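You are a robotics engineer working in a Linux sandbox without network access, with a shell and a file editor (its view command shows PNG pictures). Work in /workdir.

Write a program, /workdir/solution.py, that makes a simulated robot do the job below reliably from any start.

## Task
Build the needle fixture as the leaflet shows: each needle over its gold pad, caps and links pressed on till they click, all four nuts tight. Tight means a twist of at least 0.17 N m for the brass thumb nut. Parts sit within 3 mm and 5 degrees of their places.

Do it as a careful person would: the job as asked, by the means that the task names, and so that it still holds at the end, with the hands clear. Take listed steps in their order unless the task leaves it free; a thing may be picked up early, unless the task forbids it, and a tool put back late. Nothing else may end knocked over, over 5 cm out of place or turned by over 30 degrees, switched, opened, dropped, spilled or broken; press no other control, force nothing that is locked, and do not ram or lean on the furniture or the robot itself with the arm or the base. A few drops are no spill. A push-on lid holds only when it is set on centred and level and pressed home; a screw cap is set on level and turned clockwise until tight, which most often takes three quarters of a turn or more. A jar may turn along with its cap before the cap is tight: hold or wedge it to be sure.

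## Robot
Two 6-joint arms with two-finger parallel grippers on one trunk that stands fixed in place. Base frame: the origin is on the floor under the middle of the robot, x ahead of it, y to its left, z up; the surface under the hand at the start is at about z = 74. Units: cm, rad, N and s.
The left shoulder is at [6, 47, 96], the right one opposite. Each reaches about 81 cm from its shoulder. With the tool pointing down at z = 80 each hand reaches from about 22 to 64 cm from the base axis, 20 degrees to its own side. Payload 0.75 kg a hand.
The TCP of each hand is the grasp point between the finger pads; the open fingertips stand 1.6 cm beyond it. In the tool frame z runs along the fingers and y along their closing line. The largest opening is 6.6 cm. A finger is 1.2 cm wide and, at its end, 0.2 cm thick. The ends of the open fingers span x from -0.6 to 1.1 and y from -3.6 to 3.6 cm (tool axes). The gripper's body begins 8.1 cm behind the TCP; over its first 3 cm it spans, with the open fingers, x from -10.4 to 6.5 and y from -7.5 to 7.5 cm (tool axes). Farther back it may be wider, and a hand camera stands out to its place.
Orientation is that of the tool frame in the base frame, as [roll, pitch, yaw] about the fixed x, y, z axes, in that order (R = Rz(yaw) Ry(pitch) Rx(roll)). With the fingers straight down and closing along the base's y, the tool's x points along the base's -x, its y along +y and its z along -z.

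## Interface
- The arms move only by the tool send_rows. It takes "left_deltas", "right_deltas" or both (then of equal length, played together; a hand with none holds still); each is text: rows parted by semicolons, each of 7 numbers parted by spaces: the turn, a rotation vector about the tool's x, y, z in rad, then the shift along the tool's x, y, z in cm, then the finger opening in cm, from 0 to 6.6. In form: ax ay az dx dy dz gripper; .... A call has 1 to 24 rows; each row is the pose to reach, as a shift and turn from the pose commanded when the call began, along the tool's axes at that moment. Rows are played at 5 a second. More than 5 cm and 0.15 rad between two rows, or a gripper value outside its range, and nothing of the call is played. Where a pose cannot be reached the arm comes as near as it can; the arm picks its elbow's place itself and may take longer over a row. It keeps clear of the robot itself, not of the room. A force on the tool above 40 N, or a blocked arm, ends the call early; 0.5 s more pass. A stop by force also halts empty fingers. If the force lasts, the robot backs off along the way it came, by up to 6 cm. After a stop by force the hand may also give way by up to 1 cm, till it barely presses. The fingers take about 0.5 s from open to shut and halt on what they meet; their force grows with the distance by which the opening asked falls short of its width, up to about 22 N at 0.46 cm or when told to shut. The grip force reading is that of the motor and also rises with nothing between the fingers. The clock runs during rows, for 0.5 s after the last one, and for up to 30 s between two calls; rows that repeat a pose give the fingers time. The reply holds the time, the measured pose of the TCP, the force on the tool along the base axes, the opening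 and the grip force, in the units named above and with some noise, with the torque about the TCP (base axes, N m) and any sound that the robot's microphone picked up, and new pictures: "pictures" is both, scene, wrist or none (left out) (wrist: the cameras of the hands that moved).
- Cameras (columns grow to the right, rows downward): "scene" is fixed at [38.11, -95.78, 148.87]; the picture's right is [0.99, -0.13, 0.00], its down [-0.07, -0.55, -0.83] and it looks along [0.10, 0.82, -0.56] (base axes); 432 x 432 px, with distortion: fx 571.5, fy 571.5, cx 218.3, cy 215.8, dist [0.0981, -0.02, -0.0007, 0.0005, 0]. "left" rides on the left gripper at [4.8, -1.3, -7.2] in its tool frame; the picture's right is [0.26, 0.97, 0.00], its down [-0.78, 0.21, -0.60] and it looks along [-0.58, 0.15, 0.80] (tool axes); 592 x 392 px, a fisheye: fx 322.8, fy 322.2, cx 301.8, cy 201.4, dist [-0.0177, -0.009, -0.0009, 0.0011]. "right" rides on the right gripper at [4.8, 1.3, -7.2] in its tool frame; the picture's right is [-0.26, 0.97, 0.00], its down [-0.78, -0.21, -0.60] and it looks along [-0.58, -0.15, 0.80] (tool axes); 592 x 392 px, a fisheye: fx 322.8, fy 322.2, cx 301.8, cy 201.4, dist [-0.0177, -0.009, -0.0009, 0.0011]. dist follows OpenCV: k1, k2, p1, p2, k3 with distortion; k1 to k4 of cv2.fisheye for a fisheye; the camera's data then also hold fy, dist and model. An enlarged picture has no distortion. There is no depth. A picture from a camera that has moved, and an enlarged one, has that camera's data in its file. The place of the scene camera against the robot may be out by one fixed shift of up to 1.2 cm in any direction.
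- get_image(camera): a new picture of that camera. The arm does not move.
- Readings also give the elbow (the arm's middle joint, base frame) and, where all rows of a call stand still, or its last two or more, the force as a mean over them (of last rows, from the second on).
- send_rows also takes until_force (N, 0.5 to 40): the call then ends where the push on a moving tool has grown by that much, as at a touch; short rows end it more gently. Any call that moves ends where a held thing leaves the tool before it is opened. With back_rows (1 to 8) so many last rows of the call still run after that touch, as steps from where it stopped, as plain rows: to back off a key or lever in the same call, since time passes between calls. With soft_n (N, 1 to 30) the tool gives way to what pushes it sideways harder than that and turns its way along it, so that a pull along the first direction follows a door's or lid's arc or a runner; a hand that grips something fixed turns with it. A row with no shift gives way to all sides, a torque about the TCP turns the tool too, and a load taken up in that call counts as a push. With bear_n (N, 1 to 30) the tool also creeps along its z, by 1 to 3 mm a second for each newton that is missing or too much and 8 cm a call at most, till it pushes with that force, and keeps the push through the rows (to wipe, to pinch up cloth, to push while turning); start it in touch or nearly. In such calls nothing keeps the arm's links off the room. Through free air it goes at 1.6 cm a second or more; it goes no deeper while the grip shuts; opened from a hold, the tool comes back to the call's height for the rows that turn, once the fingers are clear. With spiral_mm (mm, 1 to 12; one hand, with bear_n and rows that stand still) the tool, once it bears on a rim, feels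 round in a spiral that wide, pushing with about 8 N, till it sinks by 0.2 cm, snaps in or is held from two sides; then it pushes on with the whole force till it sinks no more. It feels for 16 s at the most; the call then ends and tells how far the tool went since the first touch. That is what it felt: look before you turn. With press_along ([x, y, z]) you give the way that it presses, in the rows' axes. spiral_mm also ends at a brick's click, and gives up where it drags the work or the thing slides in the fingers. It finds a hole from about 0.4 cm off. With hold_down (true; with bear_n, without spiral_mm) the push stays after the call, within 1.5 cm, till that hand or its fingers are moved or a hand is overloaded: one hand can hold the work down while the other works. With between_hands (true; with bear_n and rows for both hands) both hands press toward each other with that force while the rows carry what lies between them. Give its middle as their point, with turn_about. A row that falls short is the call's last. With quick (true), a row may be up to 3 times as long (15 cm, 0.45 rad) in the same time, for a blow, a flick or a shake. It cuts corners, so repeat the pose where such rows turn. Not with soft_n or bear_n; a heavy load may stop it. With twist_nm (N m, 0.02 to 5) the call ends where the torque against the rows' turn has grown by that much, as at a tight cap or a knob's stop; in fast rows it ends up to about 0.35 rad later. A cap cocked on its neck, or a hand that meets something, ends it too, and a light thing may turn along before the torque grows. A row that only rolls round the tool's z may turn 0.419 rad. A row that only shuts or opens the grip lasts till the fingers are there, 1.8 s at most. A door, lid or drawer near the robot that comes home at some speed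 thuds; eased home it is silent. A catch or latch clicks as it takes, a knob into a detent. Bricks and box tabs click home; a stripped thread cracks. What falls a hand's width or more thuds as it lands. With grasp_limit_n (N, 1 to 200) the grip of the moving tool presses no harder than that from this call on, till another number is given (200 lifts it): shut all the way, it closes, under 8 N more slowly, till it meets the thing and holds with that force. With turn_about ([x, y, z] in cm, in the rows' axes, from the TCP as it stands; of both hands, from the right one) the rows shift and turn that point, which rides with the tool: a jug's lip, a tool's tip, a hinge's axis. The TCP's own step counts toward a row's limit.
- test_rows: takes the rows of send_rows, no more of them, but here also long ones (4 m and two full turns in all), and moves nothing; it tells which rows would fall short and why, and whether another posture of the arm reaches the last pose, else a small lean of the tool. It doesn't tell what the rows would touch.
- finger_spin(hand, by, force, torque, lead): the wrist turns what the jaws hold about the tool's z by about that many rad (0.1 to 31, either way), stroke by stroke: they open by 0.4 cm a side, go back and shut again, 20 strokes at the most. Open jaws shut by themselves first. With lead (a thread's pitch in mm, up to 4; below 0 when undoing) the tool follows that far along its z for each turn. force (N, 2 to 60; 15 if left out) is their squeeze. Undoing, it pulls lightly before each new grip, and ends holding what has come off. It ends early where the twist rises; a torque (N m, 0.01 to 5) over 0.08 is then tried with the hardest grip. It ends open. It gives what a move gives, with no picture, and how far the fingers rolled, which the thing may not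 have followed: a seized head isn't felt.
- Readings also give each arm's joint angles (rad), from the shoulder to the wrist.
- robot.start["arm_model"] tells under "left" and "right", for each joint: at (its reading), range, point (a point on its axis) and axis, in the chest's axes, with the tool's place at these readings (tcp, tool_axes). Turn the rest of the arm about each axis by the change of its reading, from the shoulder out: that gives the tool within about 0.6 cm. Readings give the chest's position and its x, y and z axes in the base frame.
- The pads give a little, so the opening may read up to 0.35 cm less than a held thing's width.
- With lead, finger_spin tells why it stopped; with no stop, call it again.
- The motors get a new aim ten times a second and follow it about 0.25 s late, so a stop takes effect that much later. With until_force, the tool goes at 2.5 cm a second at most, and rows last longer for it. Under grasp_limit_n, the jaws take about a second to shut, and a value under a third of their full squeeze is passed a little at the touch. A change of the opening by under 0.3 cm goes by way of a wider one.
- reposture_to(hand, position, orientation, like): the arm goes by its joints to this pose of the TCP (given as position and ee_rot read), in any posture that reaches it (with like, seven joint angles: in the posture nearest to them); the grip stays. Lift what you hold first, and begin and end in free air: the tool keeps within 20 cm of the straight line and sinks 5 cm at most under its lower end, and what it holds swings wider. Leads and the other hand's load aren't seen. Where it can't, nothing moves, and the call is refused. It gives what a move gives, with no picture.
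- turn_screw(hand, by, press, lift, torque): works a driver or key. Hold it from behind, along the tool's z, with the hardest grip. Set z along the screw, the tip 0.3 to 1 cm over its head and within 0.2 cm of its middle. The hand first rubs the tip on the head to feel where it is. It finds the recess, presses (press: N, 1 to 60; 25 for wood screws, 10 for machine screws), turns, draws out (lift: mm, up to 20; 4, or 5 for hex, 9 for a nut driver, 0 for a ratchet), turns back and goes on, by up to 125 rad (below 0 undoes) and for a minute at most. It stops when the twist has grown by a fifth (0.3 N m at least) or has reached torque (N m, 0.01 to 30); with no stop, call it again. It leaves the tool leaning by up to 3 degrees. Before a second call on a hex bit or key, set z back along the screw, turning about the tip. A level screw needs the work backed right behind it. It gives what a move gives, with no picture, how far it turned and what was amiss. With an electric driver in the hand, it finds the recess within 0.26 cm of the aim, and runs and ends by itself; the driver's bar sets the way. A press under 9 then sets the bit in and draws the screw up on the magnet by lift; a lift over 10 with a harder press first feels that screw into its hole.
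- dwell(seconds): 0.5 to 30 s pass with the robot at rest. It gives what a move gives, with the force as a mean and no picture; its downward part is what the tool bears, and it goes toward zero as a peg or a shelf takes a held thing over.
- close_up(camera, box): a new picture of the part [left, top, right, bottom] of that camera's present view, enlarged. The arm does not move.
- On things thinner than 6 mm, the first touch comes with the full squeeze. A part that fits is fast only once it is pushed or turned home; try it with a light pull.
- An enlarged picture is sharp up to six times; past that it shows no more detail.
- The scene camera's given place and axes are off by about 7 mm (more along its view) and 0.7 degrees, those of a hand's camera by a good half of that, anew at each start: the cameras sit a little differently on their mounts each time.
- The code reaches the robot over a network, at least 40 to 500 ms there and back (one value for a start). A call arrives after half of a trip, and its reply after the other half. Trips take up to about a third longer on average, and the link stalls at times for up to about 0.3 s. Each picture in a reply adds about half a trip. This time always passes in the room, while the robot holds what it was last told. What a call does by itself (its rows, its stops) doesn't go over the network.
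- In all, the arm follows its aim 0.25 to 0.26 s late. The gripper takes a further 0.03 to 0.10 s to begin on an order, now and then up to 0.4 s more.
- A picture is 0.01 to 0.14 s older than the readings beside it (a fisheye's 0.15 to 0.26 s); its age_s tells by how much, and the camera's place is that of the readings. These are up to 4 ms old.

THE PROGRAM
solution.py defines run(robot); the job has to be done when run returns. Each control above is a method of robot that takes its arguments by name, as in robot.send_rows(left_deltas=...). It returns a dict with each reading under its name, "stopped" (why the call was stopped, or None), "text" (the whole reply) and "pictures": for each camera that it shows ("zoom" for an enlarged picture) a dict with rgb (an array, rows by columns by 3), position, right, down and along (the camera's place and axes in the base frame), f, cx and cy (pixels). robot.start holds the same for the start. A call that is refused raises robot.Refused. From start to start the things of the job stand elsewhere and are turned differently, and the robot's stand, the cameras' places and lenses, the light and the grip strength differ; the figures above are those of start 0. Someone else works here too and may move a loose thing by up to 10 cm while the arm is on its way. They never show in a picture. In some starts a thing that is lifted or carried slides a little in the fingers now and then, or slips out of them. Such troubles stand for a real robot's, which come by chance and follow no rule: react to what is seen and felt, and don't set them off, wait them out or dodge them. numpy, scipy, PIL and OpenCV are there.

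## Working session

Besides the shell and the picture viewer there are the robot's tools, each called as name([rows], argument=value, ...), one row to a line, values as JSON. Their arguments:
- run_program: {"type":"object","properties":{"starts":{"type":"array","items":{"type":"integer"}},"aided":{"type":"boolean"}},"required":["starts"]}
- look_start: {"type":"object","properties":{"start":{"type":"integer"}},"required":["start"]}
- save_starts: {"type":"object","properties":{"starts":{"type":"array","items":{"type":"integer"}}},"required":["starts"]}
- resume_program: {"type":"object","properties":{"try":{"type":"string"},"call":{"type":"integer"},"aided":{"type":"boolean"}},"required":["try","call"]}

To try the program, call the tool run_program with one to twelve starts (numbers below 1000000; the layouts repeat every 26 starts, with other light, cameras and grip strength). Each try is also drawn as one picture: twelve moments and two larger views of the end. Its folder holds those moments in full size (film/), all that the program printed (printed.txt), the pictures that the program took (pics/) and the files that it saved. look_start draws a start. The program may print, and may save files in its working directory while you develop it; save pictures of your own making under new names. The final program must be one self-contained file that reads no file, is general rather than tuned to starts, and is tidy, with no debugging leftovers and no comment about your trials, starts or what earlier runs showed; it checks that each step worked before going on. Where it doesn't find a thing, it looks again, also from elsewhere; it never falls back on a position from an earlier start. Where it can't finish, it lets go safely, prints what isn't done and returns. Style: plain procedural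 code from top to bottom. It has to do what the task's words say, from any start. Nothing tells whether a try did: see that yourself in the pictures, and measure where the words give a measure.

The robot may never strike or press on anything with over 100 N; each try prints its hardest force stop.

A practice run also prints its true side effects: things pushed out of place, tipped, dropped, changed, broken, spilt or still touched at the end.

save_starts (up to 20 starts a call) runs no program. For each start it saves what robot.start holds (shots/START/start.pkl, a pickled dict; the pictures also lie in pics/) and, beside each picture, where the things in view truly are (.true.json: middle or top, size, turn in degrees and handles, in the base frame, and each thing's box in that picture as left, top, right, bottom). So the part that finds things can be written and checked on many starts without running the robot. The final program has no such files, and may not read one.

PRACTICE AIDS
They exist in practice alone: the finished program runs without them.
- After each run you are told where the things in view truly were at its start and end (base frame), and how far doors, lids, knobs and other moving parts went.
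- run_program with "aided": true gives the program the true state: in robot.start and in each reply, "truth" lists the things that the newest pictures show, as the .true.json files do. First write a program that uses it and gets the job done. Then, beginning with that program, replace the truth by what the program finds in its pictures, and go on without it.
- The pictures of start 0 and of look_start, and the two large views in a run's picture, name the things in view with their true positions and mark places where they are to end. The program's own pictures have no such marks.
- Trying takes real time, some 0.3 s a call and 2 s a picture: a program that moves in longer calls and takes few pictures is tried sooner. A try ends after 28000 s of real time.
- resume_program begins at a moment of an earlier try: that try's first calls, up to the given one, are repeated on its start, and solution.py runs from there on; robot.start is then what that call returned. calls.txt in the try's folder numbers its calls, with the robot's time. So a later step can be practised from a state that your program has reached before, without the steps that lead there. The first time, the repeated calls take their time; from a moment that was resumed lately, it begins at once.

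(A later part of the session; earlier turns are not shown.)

```bash
cd /workdir; cat src/70_carry.py src/75_fit.py
```

```text
# ---------------------------------------------------------------- taking and setting down

def backed(tip, distance):
    return tip @ frame((0, 0, -distance))


def miss_of(arm, tip):
    return (tip - true_tip(arm))[:3, 3]


def set_grip(robot, arm, opening):
    """Opens or shuts the fingers gently, with the arm at rest."""
    for _ in range(3):
        near = max(opening, arm["width"] - 2.4, 0.0)
        grips = np.linspace(arm["width"], near, int(abs(near - arm["width"]) / 0.6) + 2)[1:].tolist() + [opening]
        if not send(robot, arm, np.zeros((len(grips), 6)), np.clip(grips, 0, OPEN)):
            return
    raise RuntimeError("the fingers were stopped")


def vantage(arm, tip, back, shift):
    """A place behind tip from which the camera sees what lies there."""
    places = [tip @ frame((share * shift, 0, -back)) for share in (1, 0.5, 0)]
    return next((place for place in places if margin_of(arm, joints_for(arm, place)) > -0.05), places[-1])


def holding(arm):
    return arm["held"] is not None and arm["width"] > max(0.15, arm["held"]["grip"]["width"] - 0.7)


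def held_part(arm):
    return dict(arm["held"], pose=true_tip(arm) @ arm["held"]["pose"])


def between_pads(grip, pose):
    """The pose nearest to this one that a part can have between the shut fingers."""
    nominal = inv(grip["frame"])[:3, :3]
    axes = np.array([[0, 1, 0], nominal @ grip["swivel"]])
    pitch, swivel = axes * (rot_vector(pose[:3, :3] @ nominal.T) @ np.linalg.pinv(axes))[:, None]
    touch = np.clip(apply(pose, grip["touch"]), [-9, -0.12, -9], [9, 0.12, 9])
    return frame(touch, rot(pitch) @ rot(swivel) @ nominal) @ frame(-grip["touch"])


def close_on(robot, arm, tip, grip):
    """Comes down along the fingers to tip and shuts them; backs off and tells if that went wrong."""
    glide(robot, arm, backed(tip, 1.8), grip=grip["opening"])
    glide(robot, arm, shifted(tip, miss_of(arm, backed(tip, 1.8)) * [0.5, 0.5, 0]), 0.5)
    note("  at grip", (miss_of(arm, tip) @ tip[:3, :3]).round(2))  #D
    if miss_of(arm, tip) @ tip[:3, 2] < 0.45:
        set_grip(robot, arm, 0.0)
        note("  shut %.2f of %.2f" % (arm["width"], grip["width"]))  #D
        if max(0.15, grip["width"] - 0.55) < arm["width"] < grip["span"] + 0.35:
            return True
        set_grip(robot, arm, grip["opening"])
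    glide(robot, arm, backed(true_tip(arm), 4.0))
    return False


def let_go(robot, arm, opening):
    arm["held"] = None
    set_grip(robot, arm, opening)
    glide(robot, arm, backed(true_tip(arm), 3.0), 1.0)


def take(robot, bench, arm, part, grip):
    """Looks at a part from over it, grips it and lifts it."""
    kind, shape, planned = part["kind"], SHAPES[part["kind"]], part["pose"] @ grip["approach"]
    TAG[0] = "take " + kind  #D
    note("take", kind, arm["side"], place_of(part).round(1), "lean %.0f" % np.degrees(np.pi - lean_of(planned)), "x %.1f w %.2f span %.2f cost %.1f" % (grip["touch"][0], grip["width"], grip["span"], grip["cost"]))  #D
    call_on(robot, bench, arm)
    behind = apply(inv(grip["approach"]), body_of(shape))[:, 0].max()
    move_over(robot, arm, vantage(arm, planned, 8.0, max(0.0, behind - 2.5)), OPEN)
    view = dict(look_at(robot, arm, part, 1.8), least=0.6)
    loose = "arm" in kind or over_plate(bench["plate"], place_of(part))
    guesses = [shifted(part["pose"], [x, y, 0]) for x, y in ((0, 0), (0.7, 0), (-0.7, 0), (0, 0.7), (0, -0.7))]
    pose = make_out([view], kind, guesses, 0.3, *((0.1, 0.02) if loose else ()))
    merit = merit_of([view], kind, pose)
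    LOG[view["n"]]["fit"] = (kind, pose)  #D
    note("  seen #%d %.2f" % (view["n"], merit), (place_of(dict(part, pose=pose)) - place_of(part)).round(2), np.degrees(rot_vector(pose[:3, :3] @ part["pose"][:3, :3].T)).round(1))  #D
    if merit < min(LIKELY, part.get("merit", 1.0) - 0.06) - 0.04 or ("arm" in kind and wrong_way_up(view, shape, pose)):
        lose(bench, part)
        raise RuntimeError("the %s doesn't lie as it did" % kind)
    part["pose"] = pose
    tip = off_table(pose @ grip["approach"], grip)[0]
    glide(robot, arm, backed(tip, 6.0))
    if not close_on(robot, arm, tip, grip):
        part["failed"] = part.get("failed", []) + [tip]
        if len(part["failed"]) % 2 == 0:
            lose(bench, part)
        raise RuntimeError("the fingers didn't get hold of the %s" % kind)
    held = between_pads(grip, inv(true_tip(arm)) @ pose)
    held[1, 3] -= apply(held, grip["touch"])[1]
    arm["held"] = {"kind": kind, "pose": held, "grip": grip}
    bench["parts"] = others_than(bench, part)
    glide(robot, arm, raised(true_tip(arm), 2.5), 1.0)
    if not holding(arm):
        raise RuntimeError("the %s slipped out" % kind)


def check_held(arm, view):
    """Measures where the held part sits in the fingers, and whether it has slid; gives the share of its edges that show."""
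    if not holding(arm):
        raise RuntimeError("the %s slipped out" % arm["held"]["kind"])
    shape, before, grip = SHAPES[arm["held"]["kind"]], arm["held"]["pose"], arm["held"]["grip"]
    own = dict(seen_from(view, inv(arm["tip"])), least=0.25)
    cuts = cuts_around([own], shape, before, 1.0, np.clip(110 / radius_of(shape), 20, 45))
    axes = np.array([[0, 1, 0], before[:3, :3] @ grip["swivel"]])
    motions = np.r_[np.eye(6)[:3], np.c_[np.cross(axes, before[:3, :3] @ (middle_of(shape) - grip["touch"])), axes]]
    fits = []
    for slide, spread, doubt in SLIDES:
        search = np.array(spread)[:, None] * motions
        rough = hunt(cuts, shape, shifted(before, [0, 0, slide]), search)
        pose = between_pads(grip, fit(cuts, shape, rough, rough, 2 * search))
        fits.append((rate(cuts, shape, pose)[0] - doubt, pose))
    share, pose = max(fits, key=lambda item: item[0])
    LOG[view["n"]]["fit"] = (arm["held"]["kind"], view["frame"] @ arm["tip"] @ pose)  #D
    note("  in hand #%d" % view["n"], np.array([f[0] for f in fits]).round(2), "w %.2f" % arm["width"], np.r_[(apply(pose, grip["touch"]) - apply(inv(grip["frame"]), grip["touch"])).round(2), np.degrees(rot_vector(pose[:3, :3] @ grip["frame"][:3, :3])).round(1)])  #D
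    if share > 0.35:
        arm["held"]["pose"] = pose
    return share


def laying(arm, pose):
    """The fingertips' frame that lays the held part at pose, or as near to that as the hand may lean."""
    held = arm["held"]
    tip = pose @ inv(held["pose"])
    if tip[2, 2] < -0.59:
        return tip
    tip = pose @ held["grip"]["frame"]
    return raised(tip, TABLE - apply(tip @ held["pose"], body_of(SHAPES[held["kind"]]))[:, 2].min())


def set_down(robot, bench, arm):
    """Sets what the arm holds on a free place of the table, and tips it over there if it is to be righted."""
    kind, grip = arm["held"]["kind"], arm["held"]["grip"]
    TAG[0] = "put " + kind  #D
    way = best_put(bench, arm, held_part(arm), np.array([grip]), np.zeros(1))
    pose = way[2]
    if pose is None:
        raise RuntimeError("no room to set the %s down" % kind)
    note("put", kind, pose[:3, 3].round(1), "lean %.0f cost %.1f" % (np.degrees(lean_of(pose)), way[0]))  #D
    move_over(robot, arm, raised(laying(arm, pose), 3.0))
    check_held(arm, look_at(robot, arm, held_part(arm), 1.0))
    tip = laying(arm, pose)
    glide(robot, arm, raised(tip, -0.05), 0.5)
    note("  down", miss_of(arm, tip).round(2))  #D
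    if miss_of(arm, tip)[2] < -0.8:
        bench["reserved"] = bench["reserved"] | (heights(shapes_of([held_part(arm)])) > 0)
        raise RuntimeError("something lies where the %s was to go" % kind)
    part = {"kind": kind, "pose": shifted(pose, -miss_of(arm, tip) * [1, 1, 0])}
    bench["parts"].append(part)
    if lean_of(pose) > 0.2:
        lose(bench, part)
    if tipping(pose @ grip["frame"]):
        arm["held"] = None
        set_grip(robot, arm, grip["width"] + 0.5)
        glide(robot, arm, drawn_aside(tip), 0.3)
    else:
        let_go(robot, arm, min(grip["opening"], arm["width"] + 1.6))


def free_hands(robot, bench):
    """Sets down what a hand still holds, or notes where it was lost."""
    for arm in bench["arms"]:
        if arm["held"]:
            set_grip(robot, arm, 0.0)
        if holding(arm):
            set_down(robot, bench, arm)
        elif arm["held"]:
            lose(bench, held_part(arm))
            arm["held"] = None


def relay(robot, bench, part):
    """Takes a part to a place from which it is easier to go on."""
    part = lying_on(bench, part) or part
    cost, arm, grip = relay_way(bench, part)
    note("relay cost %.1f" % cost)  #D
    if grip is None:
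        lose(bench, part)
        raise RuntimeError("no way to move the %s" % part["kind"])
    take(robot, bench, arm, part, grip)
    set_down(robot, bench, arm)


# ---------------------------------------------------------------- fitting a part

def sight_base(robot, bench, arm, around):
    """A view of the base round a point, and the base's frame as that view shows it."""
    inward = (bench["plate"][:3, 3] - around) * [0.25, 0.25, 0]
    for radius, rough in ((6.0, False), (11.0, False), (11.0, True)):
        if not rough:
            view = look(robot, arm, np.r_[box_round(around, radius - 1.0), box_round(around + inward, radius)])
        sight = sight_plate(view, bench["plate"], rough)
        if sight is not None:
            seen = view["frame"] @ inv(sight["frame"])
            note("  dots #%d %d" % (view["n"], sight["count"]), (apply(seen @ inv(bench["plate"]), around) - around).round(2), np.degrees(rot_vector(seen[:3, :3] @ bench["plate"][:3, :3].T)).round(1))  #D
            if lean_of(seen) < 0.06:
                bench["plate"] = bench["planned plate"] = flat_frame(seen[0, 3], seen[1, 3], PLATE_TOP, yaw_of(seen))
                return view, seen
    bench["base lost"] = True
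    raise RuntimeError("the base isn't where it was")


def aim_at(robot, bench, arm, goal):
    """Sees the base and the held part in one picture; gives the fingertips' frame with the part at its goal."""
    view, seen = sight_base(robot, bench, arm, place_of(held_part(arm)))
    if check_held(arm, view) < 0.35:
        raise RuntimeError("the %s sits askew in the fingers" % arm["held"]["kind"])
    return seen @ goal @ inv(arm["held"]["pose"])


def settle(robot, arm, tip, offset):
    """Comes down on tip in stages, each making up for the miss of the last; gives the offset that it takes."""
    for _ in range(2):
        glide(robot, arm, raised(shifted(tip, offset), 1.0))
        for height in (0.5, 0.0):
            glide(robot, arm, raised(shifted(tip, offset), height), 0.5)
            miss = miss_of(arm, tip) * [1, 1, 0]
            note("    settle", miss_of(arm, raised(tip, height)).round(2))  #D
            offset = np.clip(offset + 0.5 * miss, -0.4, 0.4)
        if np.linalg.norm(miss) < 0.1:
            break
    return offset


def wiggle(robot, arm, tip, size, turn):
    """Feels round tip in a spiral, pressing lightly."""
    path = []
    for t in np.linspace(0, 1, 21)[1:]:
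        shift = size * np.sqrt(t) * np.array([np.cos(15 * t), np.sin(15 * t), 0]) * (t < 1)
        path.append(joints_for(arm, frame(tip[:3, 3] + shift, rot_z(turn * np.sin(3 * np.pi * t)) @ tip[:3, :3]), arm["q"]))
    follow(robot, arm, path)


def sink_to(robot, arm, tip, offset, height, feel):
    """Lowers the held part to a height over its goal, feeling round if asked; tells whether it got there."""
    glide(robot, arm, raised(shifted(tip, offset), height), 0.4)
    note("    sink to %.2f" % height, (-miss_of(arm, tip)).round(2), st(arm))  #D
    if -miss_of(arm, tip)[2] > height + 0.3 and feel:
        wiggle(robot, arm, raised(shifted(tip, offset), height), 0.3, 0.035 * (SHAPES[arm["held"]["kind"]]["period"] > 0))
        note("    wiggled", (-miss_of(arm, tip)).round(2), st(arm))  #D
    return -miss_of(arm, tip)[2] < height + 0.3


def press(robot, arm, tip):
    """Presses straight down toward tip, harder and harder, till a click is heard."""
    for force in (8, 14, 19, 23, 27, 31):
        if not arm["clicked"]:
            q = joints_for(arm, shifted(tip, miss_of(arm, tip) * [0, 0, -1]), arm["q"])
            J = forward(arm, q)[1]
            way = np.sign(np.linalg.solve(J, [0, 0, -1, 0, 0, 0])) * [0, 1, 1, 0, 0, 0]
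            play(robot, arm, [lead(arm, q, way) - J[2] * force / STIFFNESS] * 3)
            note("    press", force, (-miss_of(arm, tip)).round(2), st(arm))  #D
    play(robot, arm, [lead(arm, arm["q"], 0)] * 2)


def push_home(robot, arm, step, tip, offset, feel):
    """Takes the held part from over its place down into it; tells whether it went in."""
    kind, _, entry = step
    if kind == "nut":
        return sink_to(robot, arm, tip, offset, 0.45, False) or -miss_of(arm, tip)[2] < 0.9
    if kind == "board":
        sink_to(robot, arm, tip, offset, -0.2, False)
        wiggle(robot, arm, raised(shifted(tip, offset), -0.3), 0.4, 0.03)
        note("    wiggled", (-miss_of(arm, tip)).round(2), st(arm))  #D
        return -miss_of(arm, tip)[2] < 0.2
    if not sink_to(robot, arm, tip, offset, entry - 0.6, feel):
        return False
    if kind in SNAPS:
        press(robot, arm, shifted(tip, miss_of(arm, tip) * [-0.5, -0.5, 0]))
        return True
    offset = (offset - miss_of(arm, tip) * [1, 1, 0]) / 2
    return all(sink_to(robot, arm, tip, offset, height, True) for height in (entry - 1.3, -0.05))


def insert(robot, bench, arm, step):
    """Puts the held part in its place, and leaves the fingers on it."""
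    kind, goal, entry = step
    TAG[0] = "fit " + kind  #D
    costs = site_costs(bench, arm, step, np.array([arm["held"]["grip"]]), bench["plate"])[:, 0]
    if not np.isfinite(costs.min()):
        raise RuntimeError("the %s can't be fitted as it is held" % kind)
    goal = flat_frame(*goal) @ turns_of(kind)[costs.argmin()]
    move_over(robot, arm, lifted(bench["plate"] @ goal @ inv(arm["held"]["pose"])))
    tip, offset, pushes = aim_at(robot, bench, arm, goal), np.zeros(3), 0
    arm["clicked"] = False
    for attempt in range(6):
        offset = settle(robot, arm, raised(tip, entry + 0.45), offset)
        tip = aim_at(robot, bench, arm, goal)
        note("  off", (-miss_of(arm, tip)).round(2))  #D
        if np.linalg.norm(miss_of(arm, tip)[:2]) < 0.12 + 0.03 * attempt:
            if push_home(robot, arm, step, tip, offset, pushes > 0):
                return tip
            pushes += 1
            glide(robot, arm, raised(true_tip(arm), entry + 1.0 + miss_of(arm, tip)[2]), 1.0)
    raise RuntimeError("the %s won't go in" % kind)


def roll_to(robot, arm, angle, grip, stride=0.41, **options):
    """Sets the grip, then rolls the wrist alone; gives the reason if that stopped early."""
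    by = angle + arm["sign"] * arm["q"][5]
    count = int(abs(by) / stride) + 1
    steps = [np.r_[0, 0, 0, 0, 0, by * min(1, i / count)] for i in range(count + 2)]
    return send(robot, arm, steps, [grip] * len(steps), **options)


def grip_nut(robot, arm, point):
    """Brings the wrist's axis over a stud, the fingertips level with point, and shuts the fingers."""
    wrist = inv(step_frame(arm["errors"][6:12]) @ arm["mount"] @ arm["tip"])
    tip = hand_frame(point, yaw_of(true_tip(arm)) + np.pi) @ frame(wrist[:3, 2] * wrist[2, 3] / wrist[2, 2] - wrist[:3, 3])
    note("    regrip", (-miss_of(arm, tip)).round(2))  #D
    if np.linalg.norm(miss_of(arm, tip) * [1, 1, 0.7]) > 0.2:
        glide(robot, arm, tip, 0.5)
        note("        ->", (-miss_of(arm, tip)).round(2))  #D
    play(robot, arm, [lead(arm, joints_for(arm, tip, arm["q"]), 0)] * 3, 0.0)
    return arm["width"] > 1.7


def stroke(robot, arm, stride, twist):
    """Turns the nut in the fingers as far as the wrist goes; tells whether the twist rose by that much first."""
    stopped = roll_to(robot, arm, 2.75, 0.0, stride, twist_nm=twist)
    note("    stroke %.2f q5 %.2f z %.2f" % (stride, arm["q"][5], true_tip(arm)[2, 3] - PLATE_TOP), st(arm))  #D
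    return "torque" in (stopped or "")


def screw_down(robot, arm, point):
    """Turns the nut in the fingers down in quick strokes and tight in a slow one; tells whether it came tight."""
    stops = 0
    for _ in range(18):
        if stroke(robot, arm, 0.41, 0.1):
            stops += 1
            roll_to(robot, arm, 1.4, 3.3)
            roll_to(robot, arm, 1.4, 0.0)
            if stroke(robot, arm, 0.1, NUT_TWIST) or stops == 3:
                return True
        roll_to(robot, arm, -2.75, 3.3)
        if not grip_nut(robot, arm, point):
            return False
    return False


def in_place(robot, bench, arm, step):
    """Looks from above whether a part sits where it belongs; one that is seen beside its place is loose again."""
    kind, goal, _ = step
    TAG[0] = "check " + kind  #D
    part = {"kind": kind, "pose": bench["plate"] @ flat_frame(*goal), "merit": 0.0}
    allowed = np.array([0.2, 0.14, 0.04]) + 0.03 * bench["refits"] if kind == "board" else np.array([0.25, 0.25, 0.06])
    for lean, roll in ((0.0, 0.0), (0.25, 0.3)):
        view_from(robot, arm, place_of(part), 19, 0.3, lean, 0.0, roll)
        view, seen = sight_base(robot, bench, arm, place_of(part))
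        view["least"] = 0.5
        pose = make_out([view], kind, [seen @ flat_frame(*goal)], 0.15, 0.2 * (not bench["placed"]["fast"]))
        off, merit = frame_step(inv(seen @ flat_frame(*goal)) @ pose), merit_of([view], kind, pose)
        LOG[view["n"]]["fit"] = (kind, pose)  #D
        note("  check #%d %.2f" % (view["n"], merit), off[:3].round(2), np.degrees(off[3:]).round(1), truth_of(robot, kind))  #D
        if "arm" in kind and wrong_way_up(view, SHAPES[kind], pose):
            pose = rolled(pose, np.pi)
        elif merit > 0.4 and (np.abs(off[[0, 1, 5]]) < allowed).all():
            return True
        if merit > part["merit"]:
            part.update(pose=pose, merit=merit)
    if part["merit"] > LIKELY:
        bench["parts"].append(part)
    else:
        lose(bench, part)
    return False


def press_on_top(robot, bench, arm, step):
    """Presses on a part that stands in its place with the shut fingertips; tells whether it clicked."""
    kind, goal, _ = step
    top = apply(bench["plate"] @ flat_frame(*goal), [0, 0, body_of(SHAPES[kind])[:, 2].max()])
    tip = hand_frame(top, heading_to(arm, top))
    arm["clicked"] = False
    move_over(robot, arm, raised(tip, 2.5), 0.0)
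    settle(robot, arm, raised(tip, 0.9), np.zeros(3))
    press(robot, arm, tip)
    glide(robot, arm, raised(true_tip(arm), 3.0))
    return arm["clicked"]


def tighten_again(robot, bench, arm, step):
    """Takes hold of a nut that stands on its stud and screws it down; tells whether it came tight."""
    stud = apply(bench["plate"] @ flat_frame(*step[1]), [0, 0, 0.5])
    move_over(robot, arm, raised(hand_frame(stud, heading_to(arm, stud)), 3.0), 3.6)
    try:
        return grip_nut(robot, arm, stud) and screw_down(robot, arm, stud)
    finally:
        let_go(robot, arm, 3.3)


def secure(robot, bench):
    """Checks the part last put in, and presses or screws it home if it isn't yet."""
    step = kind, goal, _ = STEPS[len(bench["fitted"])]
    placed = bench["placed"]
    arm = call_on(robot, bench, nearest_arm(bench, apply(bench["plate"], goal[:3])))
    if not (kind in SNAPS and placed["fast"]) and not in_place(robot, bench, arm, step):
        bench.update(placed=None, refits=bench["refits"] + 1)
        raise RuntimeError("the %s isn't in place" % kind)
    if placed["fast"] or placed["tries"] == 3:
        bench["fitted"].append({"kind": kind, "goal": flat_frame(*goal), "fast": placed["fast"]})
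        bench.update(placed=None, refits=0)
        note("FITTED", kind, placed["fast"])  #D
    else:
        placed["tries"] += 1
        placed["fast"] = (tighten_again if kind == "nut" else press_on_top)(robot, bench, arm, step)


def fit_next(robot, bench):
    """Takes the leaflet's next part and fits it, or brings it to where that can be done."""
    step = kind, _, _ = STEPS[len(bench["fitted"])]
    parts = [part for part in bench["parts"] if part["kind"] == kind]
    if not parts:
        if not search(robot, bench, kind):
            raise LookupError("no %s is to be found" % kind)
        return
    cost, arm, grip, part = min([direct_way(bench, part, step) + (part,) for part in parts], key=lambda way: way[0])
    note("direct %s %.1f" % (kind, cost))  #D
    if cost > 11 or lying_on(bench, part):
        relay(robot, bench, part)
        return
    take(robot, bench, arm, part, grip)
    tip = insert(robot, bench, arm, step)
    stud = apply(tip @ arm["held"]["pose"], [0, 0, 0.5])
    bench["placed"], arm["held"] = {"fast": False, "tries": 0}, None
    try:
        bench["placed"]["fast"] = screw_down(robot, arm, stud) if kind == "nut" else kind not in SNAPS or arm["clicked"]
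    finally:
        let_go(robot, arm, min(grip["opening"], grip["width"] + 1.2))
```

```bash
cd /workdir; cat src/10_geom.py src/20_arm.py src/30_camera.py src/90_run.py
```

```text
# ---------------------------------------------------------------- geometry

def rot(vector):
    return cv2.Rodrigues(np.asarray(vector, float))[0]


def rot_z(angle):
    return rot([0, 0, angle])


def rot_vector(R):
    return Rotation.from_matrix(R).as_rotvec()


def frame(p=(0, 0, 0), R=None):
    T = np.eye(4)
    T[:3, 3] = p
    if R is not None:
        T[:3, :3] = R
    return T


def flat_frame(x, y, z, yaw=0.0):
    return frame((x, y, z), rot_z(yaw))


def step_frame(x):
    """The frame that shifts by x[:3] and turns by x[3:6]."""
    return frame(x[:3], rot(x[3:6]))


def frame_step(T):
    return np.r_[T[:3, 3], rot_vector(T[:3, :3])]


def shifted(T, shift):
    return frame(T[:3, 3] + shift, T[:3, :3])


def raised(T, height):
    return shifted(T, np.array([0, 0, height]))


def apply(T, points):
    return np.asarray(points, float) @ T[:3, :3].T + T[:3, 3]


def yaw_of(T):
    return np.arctan2(T[1, 0], T[0, 0])


def lean_of(T):
    return np.arccos(np.clip(T[2, 2], -1, 1))


def wrap(angle):
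    return (angle + np.pi) % (2 * np.pi) - np.pi


def squared_up(R):
    u, _, v = np.linalg.svd(np.asarray(R, float))
    return u @ v


def blend(A, B, t):
    turn = rot_vector(A[:3, :3].T @ B[:3, :3])
    return frame(A[:3, 3] + t * (B[:3, 3] - A[:3, 3]), A[:3, :3] @ rot(t * turn))


def hand_frame(tip, yaw=0.0, lean=0.0):
    """Fingertips at tip, pointing down and leaning forward along the heading yaw."""
    return frame(tip, rot_z(yaw) @ rot([0, -lean, 0]) @ np.diag([-1.0, 1.0, -1.0]))


def solve(residual, x, scale, rounds=4, step=1e-5):
    """Least squares on residual(x) = (misses, priors), trusting misses over scale less; gives x and its information."""
    x = np.array(x, float)
    for _ in range(rounds):
        misses, priors = residual(x)
        r = np.r_[misses, priors]
        weight = np.r_[1 / np.sqrt(1 + (misses / scale) ** 2), np.ones(len(priors))]
        J = np.array([(np.concatenate(residual(x + step * e)) - r) * weight / step for e in np.eye(len(x))]).T
        x = x - np.linalg.lstsq(J, r * weight, rcond=None)[0]
    return x, J.T @ J


# ---------------------------------------------------------------- arm model

def new_arm(robot, side):
    start = robot.start
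    model = start["arm_model"][side]
    chest = np.array(start["chest position"], float)
    axes = np.array(model["axis"], float)[JOINTS]
    tool = frame(np.array(model["tcp"]) + chest, squared_up(np.transpose(model["tool_axes"])))
    picture = start["pictures"][side]
    arm = {
        "side": side, "sign": 1 if side == "left" else -1,
        "zero": np.array(model["at"])[JOINTS], "range": np.array(model["range"])[JOINTS],
        "points": np.array(model["point"])[JOINTS] + chest,
        "axes": axes / np.linalg.norm(axes, axis=1, keepdims=True),
        "tool": tool, "aim": tool, "q": np.array(model["at"])[JOINTS], "grip": OPEN,
        "lens": {key: picture[key] for key in ("f", "fy", "cx", "cy", "dist", "model")},
        "size": picture["rgb"].shape[1::-1],
        "mounts": [inv(tool) @ picture_frame(picture)],
        "errors": np.zeros(len(ERROR_SPREAD)), "sights": [],
        "width": OPEN, "held": None, "adrift": True, "clicked": False,
    }
    arm["mount"] = arm["mounts"][0]
    arm["tip"] = inv(arm["mount"]) @ frame(TIP_IN_TOOL)
    return arm


def picture_frame(picture):
    axes = np.transpose([picture["right"], picture["down"], picture["along"]])
    return frame(picture["position"], squared_up(axes))


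def forward(arm, q):
    """The tool's frame as the motors read it, and its Jacobian."""
    R, t = np.eye(3), np.zeros(3)
    axes, points = np.empty((6, 3)), np.empty((6, 3))
    for j, turn in enumerate(q - arm["zero"]):
        axis, point = arm["axes"][j], arm["points"][j]
        axes[j], points[j] = R @ axis, R @ point + t
        Q = rot(axis * turn)
        t, R = t + R @ (point - Q @ point), R @ Q
    T = frame(t, R) @ arm["tool"]
    return T, np.r_[np.cross(axes, T[:3, 3] - points).T, axes.T]


def true_camera(arm, q, errors=None):
    """The camera's true frame: joint offsets, sag, the camera's mount and the arm's foot."""
    e = arm["errors"] if errors is None else errors
    T, J = forward(arm, q + e[:6])
    sag = J @ (np.r_[0, e[17:21], 0] * J[2] / 30)
    T = frame(T[:3, 3] + sag[:3], rot(sag[3:]) @ T[:3, :3])
    lean = rot([e[15], e[16], 0])
    shoulder = arm["points"][1]
    return frame(shoulder - lean @ shoulder + e[12:15], lean) @ T @ step_frame(e[6:12]) @ arm["mount"]


def true_tip(arm, q=None):
    """The frame midway between the fingertips, with the tool's axes."""
    return true_camera(arm, arm["q"] if q is None else q) @ arm["tip"]


def rough_joints(arm, tips):
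    """Joint readings, elbow up, for any number of fingertip frames, from the lengths of the links."""
    e = arm["errors"]
    tools = tips @ inv(step_frame(e[6:12]) @ arm["mount"] @ arm["tip"])
    shoulder, elbow, wrist = arm["points"][[1, 2, 4]]
    upper, fore, hand = np.linalg.norm([elbow - shoulder, wrist - elbow, arm["tool"][:3, 3] - wrist], axis=1)
    x, y, z = np.moveaxis(tools[..., :3, 3] - tools[..., :3, 2] * hand - shoulder - e[12:15], -1, 0)
    span = np.sqrt(x * x + y * y + z * z)
    bend = np.arccos(np.clip((span ** 2 - upper ** 2 - fore ** 2) / (2 * upper * fore), -1, 1))
    tilt = np.arccos(z / span) - np.arctan2(fore * np.sin(bend), upper + fore * np.cos(bend))
    offset = np.arccos((elbow - shoulder)[2] / upper) - arm["zero"][1]
    heading = np.arctan2(y, x)
    side = np.stack([-np.sin(heading), np.cos(heading), 0 * x], axis=-1)
    sine = np.sin(tilt + bend)
    along = np.stack([sine * np.cos(heading), sine * np.sin(heading), np.cos(tilt + bend)], axis=-1)
    along, side, up = [(v[..., None] * tools[..., :3, :3]).sum(axis=-2) for v in (along, side, np.cross(along, side))]
    return np.stack([heading * arm["axes"][0, 2], tilt - offset, bend + offset,
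                     arm["sign"] * np.arctan2(-side[..., 2], -up[..., 2]), np.arccos(np.clip(along[..., 2], -1, 1)),
                     arm["sign"] * np.arctan2(-along[..., 1], -along[..., 0])], axis=-1) - e[:6]


def read_joints(arm, T, q):
    """Joint angles near q at which the motors read the tool frame T."""
    for _ in range(3):
        T0, J = forward(arm, q)
        q = q + np.linalg.solve(J, np.r_[T[:3, 3] - T0[:3, 3], rot_vector(T[:3, :3] @ T0[:3, :3].T)])
    return q


def joints_for(arm, tip, near=None):
    """Joint readings that truly put the fingertips at the frame tip, or None."""
    q = rough_joints(arm, tip) if near is None else near
    for _ in range(12 if margin_of(arm, q) > -0.3 else 0):
        T = true_tip(arm, q)
        tool, J = forward(arm, q)
        turn = rot_vector(tip[:3, :3] @ T[:3, :3].T)
        shift = tip[:3, 3] - T[:3, 3] - np.cross(turn, T[:3, 3] - tool[:3, 3])
        change = np.linalg.lstsq(J, np.r_[shift, turn], rcond=None)[0]
        q = q + change * min(1.0, 0.3 / (np.abs(change).max() + 1e-9))
        if np.abs(change).max() < 1e-4:
            return q
    return None


def margin_of(arm, q):
    """How far the joints are from their stops and from a straight elbow or wrist, in rad."""
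    if q is None:
        return -1.0
    low = np.maximum(arm["range"][:, 0] + 0.08, [-9, -9, 0.55, -1.9, 0.3, -9])
    high = np.minimum(arm["range"][:, 1] - [0, 0.01, 0, 0, 0.05, 0.08], [9, 9, 9, 1.9, 9, 9])
    return np.minimum(q - low, high - q).min(axis=-1)


# ---------------------------------------------------------------- moving

def take_reply(arm, reply):
    side = arm["side"]
    tool = frame(reply[side + "_position"], Rotation.from_euler("xyz", reply[side + "_ee_rot"]).as_matrix())
    q = np.array(reply[side + "_joint angles"])[JOINTS]
    T, J = forward(arm, q)
    miss = np.r_[tool[:3, 3] - T[:3, 3], rot_vector(tool[:3, :3] @ T[:3, :3].T), np.zeros(6)]
    weight = np.repeat([100, 1500, 1000, 1000], 3)
    arm["q"] = q + np.linalg.lstsq(np.r_[J, np.eye(6)] * weight[:, None], miss * weight, rcond=None)[0]
    arm["width"] = reply[side + "_grip_width"]
    arm["clicked"] |= "snap" in reply["text"] or "click" in reply["text"]
    arm["reply"] = reply  #D
    if reply["stopped"]:
        arm.update(aim=forward(arm, lead(arm, arm["q"], 0))[0], adrift=True)


def lead(arm, q, way):
    """The command that makes the joints pass q against friction; way runs from -1 to 1 for each."""
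    lag = (LAG_LOW + LAG_HIGH) / 2 + way * (LAG_HIGH - LAG_LOW) / 2
    lag[1] *= abs(forward(arm, q)[1][2, 1])
    return q + lag


def send(robot, arm, steps, grips, **options):
    """Sends rows of a shift and a turn each; gives the reason if the call stopped early."""
    rows = [np.r_[step[3:].round(3), step[:3].round(2), round(float(grip), 2)] for step, grip in zip(steps, grips)]
    text = ";".join(" ".join("%.3f" % value for value in row) for row in rows)
    reply = robot.send_rows(**{arm["side"] + "_deltas": text}, pictures="none", **options)
    arm["aim"] = arm["aim"] @ frame(rows[-1][3:6], rot(rows[-1][:3]))
    arm["grip"] = rows[-1][6]
    take_reply(arm, reply)
    return reply["stopped"]


def play(robot, arm, commands, grip=None):
    """Sends joint commands, with more rows before the first if that is far off."""
    poses = [forward(arm, q)[0] for q in commands]
    gap = frame_step(inv(arm["aim"]) @ poses[0])
    count = int(max(np.linalg.norm(gap[:3]) / 4.5, np.linalg.norm(gap[3:]) / 0.14)) + 1
    poses = [blend(arm["aim"], poses[0], i / count) for i in range(1, count)] + poses
    for first in range(0, len(poses), 24):
        steps = [frame_step(inv(arm["aim"]) @ pose) for pose in poses[first:first + 24]]
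        stopped = send(robot, arm, steps, [arm["grip"] if grip is None else grip] * len(steps))
        if stopped:
            raise RuntimeError(stopped)


def take_command(robot, arm, q):
    """Commands a pose outright, so that the rows that follow start from a known one."""
    T = forward(arm, lead(arm, q, 0))[0]
    angles = Rotation.from_matrix(T[:3, :3]).as_euler("xyz")
    reply = robot.reposture_to(hand=arm["side"], position=T[:3, 3].tolist(), orientation=angles.tolist(),
                               like=np.insert(q, 2, 0).tolist())
    arm.update(aim=T, adrift=False)
    take_reply(arm, reply)


def commands_along(arm, path, stride, swing=0.13):
    """Rows through the joint path, no longer than stride (cm) and swing (rad)."""
    out = []
    for a, b in zip(path, path[1:]):
        frames = [forward(arm, a + (b - a) * t)[0] for t in np.linspace(0, 1, 5)]
        steps = np.array([frame_step(inv(A) @ B) for A, B in zip(frames, frames[1:])])
        shift, turn = np.linalg.norm(steps[:, :3], axis=1).max(), np.linalg.norm(steps[:, 3:], axis=1).max()
        count = int(np.ceil(max(4 * shift / stride, 4 * turn / swing, 1e-6)))
        way = np.clip((b - a) / 0.002, -1, 1)
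        out += [lead(arm, a + (b - a) * (i + 1) / count, way) for i in range(count)]
    return out


def follow(robot, arm, path, stride=4.0, grip=None):
    """Moves from where the arm is through the joint path, and eases off at its end."""
    commands = commands_along(arm, [arm["q"]] + list(path), stride)
    eased = (commands[-1] + lead(arm, path[-1], 0)) / 2
    play(robot, arm, commands + [commands[-1], eased], grip)


# ---------------------------------------------------------------- pictures

def project(view, points):
    """Pixels of points given in the frame in which view["frame"] is the camera."""
    T = view["frame"]
    X = (np.atleast_2d(points) - T[:3, 3]) @ T[:3, :3]
    if view.get("model") == "fisheye":
        radius = np.hypot(X[:, 0], X[:, 1]) + 1e-9
        angle = np.arctan2(radius, X[:, 2])
        bent = np.polyval(np.r_[view["dist"][::-1], 1], np.minimum(angle, 1.3) ** 2) * angle
        plane = X[:, :2] * (bent / radius)[:, None]
    else:
        plane = X[:, :2] / np.maximum(X[:, 2:], 1e-3)
    return plane * [view["f"], view.get("fy", view["f"])] + [view["cx"], view["cy"]]


def seen_from(view, T):
    return dict(view, frame=T)


def inside(view, pixels, border=4):
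    height, width = view["rgb"].shape[:2]
    return (pixels.min(axis=-1) > border) & (pixels[..., 0] < width - border) & (pixels[..., 1] < height - border)


def sample(image, pixels):
    pixels = np.clip(pixels, -1e4, 1e4).astype(np.float32)
    return cv2.remap(image, pixels[..., 0], pixels[..., 1], cv2.INTER_LINEAR, borderMode=cv2.BORDER_REPLICATE)


def look(robot, arm, points=None, least=50):
    """A picture from the hand's camera, enlarged to hold the given points."""
    if points is None:
        picture = robot.get_image(camera=arm["side"])["pictures"][arm["side"]]
    else:
        pixels = project(dict(arm["lens"], frame=true_camera(arm, arm["q"])), points)
        size = np.array(arm["size"])
        pixels = np.clip(pixels, 0, size)
        half = np.clip(np.ptp(pixels, axis=0).max() / 2, least, size.min() / 2 - 1)
        middle = np.clip((pixels.min(axis=0) + pixels.max(axis=0)) / 2, half, size - half)
        box = np.r_[middle - half, middle + half].round().astype(int).tolist()
        picture = robot.close_up(camera=arm["side"], box=box)["pictures"]["zoom"]
    read = picture_frame(picture)
    if len(arm["mounts"]) < 8:
        arm["mounts"].append(inv(forward(arm, arm["q"])[0]) @ read)
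        arm["mount"] = frame(np.median([T[:3, 3] for T in arm["mounts"]], axis=0),
                             squared_up(sum(T[:3, :3] for T in arm["mounts"])))
    arm["q"] = read_joints(arm, read @ inv(arm["mount"]), arm["q"])
    return new_view(picture, arm, true_camera(arm, arm["q"]))


def new_view(picture, arm, camera):
    view = {key: picture[key] for key in ("rgb", "f", "fy", "cx", "cy", "dist", "model") if key in picture}
    view.update(read=picture_frame(picture), q=arm["q"], frame=camera, tip=arm["tip"], width=arm["width"])
    view["clear"] = clear_of_fingers(view)
    return view


def finger_points(points, side, width):
    return np.array(points) * [1, side, 1] + [0, side * width / 2, 0]


def clear_of_fingers(view):
    """For each pixel, the angle to the nearest finger or border of the picture."""
    mask = np.zeros(view["rgb"].shape[:2], np.uint8)
    own = seen_from(view, inv(view["tip"]))
    for side in (-1, 1):
        for hull in FINGER_HULLS:
            corners = finger_points(hull, side, view["width"])
            cloud = corners[:, None] + np.linspace(0, 1, 6)[:, None, None, None] * (corners - corners[:, None])
            pixels = np.clip(project(own, cloud.reshape(-1, 3)), -4000, 4000)
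            cv2.fillConvexPoly(mask, cv2.convexHull(pixels.astype(np.int32)), 1)
    mask[[0, -1]] = mask[:, [0, -1]] = 1
    return cv2.distanceTransform(1 - mask, cv2.DIST_L2, 3) / view["f"]


def shown(view, pixels, margin=0.012):
    return sample(view["clear"], pixels if pixels.ndim == 3 else pixels[None]).reshape(pixels.shape[:-1]) > margin


def softened(view, blur):
    return cv2.GaussianBlur(view["rgb"].astype(np.float32), (0, 0), blur)


def cut_out(view, centre, radius, scale):
    """The view turned to centre and cut to radius around it, at scale pixels a cm."""
    eye = view["frame"][:3, 3]
    distance = np.linalg.norm(centre - eye)
    along = (centre - eye) / distance
    down = np.cross(along, view["frame"][:3, 0])
    down /= np.linalg.norm(down)
    half = int(radius * scale)
    cut = {"frame": frame(eye, np.c_[np.cross(down, along), down, along]), "f": scale * distance, "cx": half, "cy": half}
    v, u = np.mgrid[-half:half + 1, -half:half + 1] / scale
    pixels = project(view, apply(cut["frame"], np.c_[u.ravel(), v.ravel(), np.full(u.size, distance)]))
    pixels = pixels.reshape(u.shape + (2,))
    shrink = np.linalg.norm(pixels[half, half + 1] - pixels[half, half])
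    cut["rgb"] = sample(softened(view, 0.3 + 0.4 * shrink), pixels)
    cut["clear"] = sample(view["clear"], pixels)
    cut["clear"][[0, -1]] = cut["clear"][:, [0, -1]] = 0
    return dict(cut, smooth=softened(cut, 0.7), least=view.get("least", 0.8))


def from_above(view, low, high, z, scale):
    """The picture laid on the level plane at z; rows run along x and columns along y."""
    x, y = np.meshgrid(np.arange(low[0], high[0], 1 / scale), np.arange(low[1], high[1], 1 / scale), indexing="ij")
    pixels = project(view, np.c_[x.ravel(), y.ravel(), np.full(x.size, z)]).reshape(x.shape + (2,))
    return sample(view["rgb"], pixels), pixels


def line(a, b, spacing=0.15, trim=0.06):
    """Points along an edge, each with its direction."""
    a, b = np.array(a, float), np.array(b, float)
    length = np.linalg.norm(b - a)
    t = np.linspace(trim / length, 1 - trim / length, max(2, int(length / spacing)))[:, None]
    return np.c_[a + (b - a) * t, np.tile((b - a) / length, (len(t), 1))]


def find_edges(view, edges, reach):
    """For each model point, the best edge in the picture within reach pixels across it."""
    pixels = project(view, edges[:, :3])
    along = project(view, edges[:, :3] + 0.01 * edges[:, 3:]) - pixels
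    along /= np.linalg.norm(along, axis=1, keepdims=True) + 1e-12
    across = np.c_[-along[:, 1], along[:, 0]]
    offsets = np.arange(-reach - 2, reach + 2.1, 0.5)
    spots = pixels[:, None] + offsets[:, None] * across[:, None]
    profile = sum(sample(view["smooth"], spots + k * along[:, None]) for k in (-1.5, 0, 1.5)) / 3
    slope = np.linalg.norm(profile[:, 4:] - profile[:, :-4], axis=2) / np.sqrt(40 + profile[:, 2:-2].mean(axis=2))
    offsets, middle = offsets[3:-3], slope[:, 1:-1]
    peak = (middle >= slope[:, 2:]) & (middle > slope[:, :-2])
    best = (np.sqrt(middle) * peak * np.exp(-0.5 * (offsets / reach) ** 2)).argmax(axis=1)
    rows = np.arange(len(best))
    before, top, after = slope[rows, best], slope[rows, best + 1], slope[rows, best + 2]
    offset = offsets[best] + 0.25 * (after - before) / (2 * top - before - after + 1e-6) * peak[rows, best]
    found = peak[rows, best] & (top > EDGE_SLOPE) & inside(view, pixels)
    return pixels + offset[:, None] * across, across, found


# ---------------------------------------------------------------- the job

def get_ready(robot, bench):
    """Measures the fingers and the arms, finds the base and takes stock of the parts."""
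    arms = bench["arms"]
    measured = [measure_fingers(arm, start_view(robot, arm)) for arm in arms]
    plate = find_plate([start_view(robot, arm) for arm in arms])
    for arm in arms:
        take_command(robot, arm, joints_for(arm, home_of(arm)))
    ahead = np.array([50.0, 0.0, PLATE_TOP]) if plate is None else plate[:3, 3]
    for arm, done in zip(arms, measured):
        for turn in (0.0, 0.4, -0.4):
            if not done and view_from(robot, call_on(robot, bench, arm), ahead + [-8, 16 * arm["sign"], 0], 22, 0.4, 0, turn):
                done = measure_fingers(arm, look(robot, arm))
                note("fingers again", done)  #D
    find_base(robot, bench, arms[0], ahead)
    for arm in arms:
        views = calibrate(robot, bench, call_on(robot, bench, arm), arm is arms[0], 7)
        note("calibrated", arm["side"], len(views), bench["plate"][:2, 3].round(1))  #D
        if len(views) < 3:
            raise LookupError("the %s camera doesn't make out the base" % arm["side"])
        arm["table"] = table_colour(views, bench["plate"])
    bench["first plate"] = bench["plate"].copy()
    survey(robot, bench, apply(bench["plate"], np.c_[SURVEY, np.zeros(len(SURVEY))]), SHAPES)
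    note("stock", *["%s:%.2f" % (part["kind"].replace(" ", "_"), part["merit"]) for part in bench["parts"]])  #D
    for kind in SHAPES:
        if lacking(bench, kind):
            search(robot, bench, kind)
    snapshot(bench)  #D


def go_on(robot, bench):
    """Does the one thing that is most pressing."""
    free_hands(robot, bench)
    if bench["base lost"]:
        find_base(robot, bench, nearest_arm(bench, bench["plate"][:3, 3]), bench["plate"][:3, 3])
    elif bench["lost"]:
        search(robot, bench, bench["lost"].pop())
    elif out_of_reach(bench, bench["plate"]) > (0.6 if len(bench["fitted"]) > 2 else 0.0) and not fits_from_afar(bench):
        bring_base(robot, bench)
    elif bench["placed"]:
        secure(robot, bench)
    else:
        fit_next(robot, bench)


def build(robot, bench):
    """Goes through the leaflet, trying again after each mishap as long as there is progress."""
    idle = 0
    while len(bench["fitted"]) < len(STEPS) and idle < (30 if len(bench["fitted"]) > 2 else 50):
        done = len(bench["fitted"])
        checkpoint(bench)  #D
        try:
            go_on(robot, bench)
        except (RuntimeError, robot.Refused) as trouble:
            print("Trying again:", trouble)
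            note("TROUBLE", trouble)  #D
        idle = 0 if len(bench["fitted"]) > done else idle + 1


def stand_clear(robot, bench):
    """Lets go of whatever is held and takes both hands away."""
    for _ in range(3):
        try:
            free_hands(robot, bench)
            send_home(robot, bench["arms"])
            return
        except (RuntimeError, robot.Refused) as trouble:
            print("Trying again:", trouble)


def run(robot):
    cv2.setNumThreads(1)
    bench = {
        "arms": [new_arm(robot, side) for side in ("right", "left")],
        "parts": [], "fitted": [], "lost": [], "last seen": {}, "placed": None, "refits": 0,
        "free": np.zeros(MAP_SIZE, bool), "reserved": np.zeros(MAP_SIZE, bool),
        "solid": np.ones((len(LEVELS), MAP_SIZE[0] // 2, MAP_SIZE[1] // 2), bool),
    }
    BENCH.append(bench)  #D
    for arm in bench["arms"]:
        take_reply(arm, robot.start)
    try:
        get_ready(robot, bench)
        build(robot, bench)
    except (LookupError, RuntimeError, robot.Refused) as trouble:
        print("Stopped:", trouble)
        note("STOPPED", traceback.format_exc())  #D
    stand_clear(robot, bench)
    left = [part["kind"] + " (in place, but not felt to be fast)" for part in bench["fitted"] if not part["fast"]]
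    left += [kind for kind, _, _ in STEPS[len(bench["fitted"]):]]
    print("Not done: " + ", ".join(left) if left else "The fixture is built.")
```

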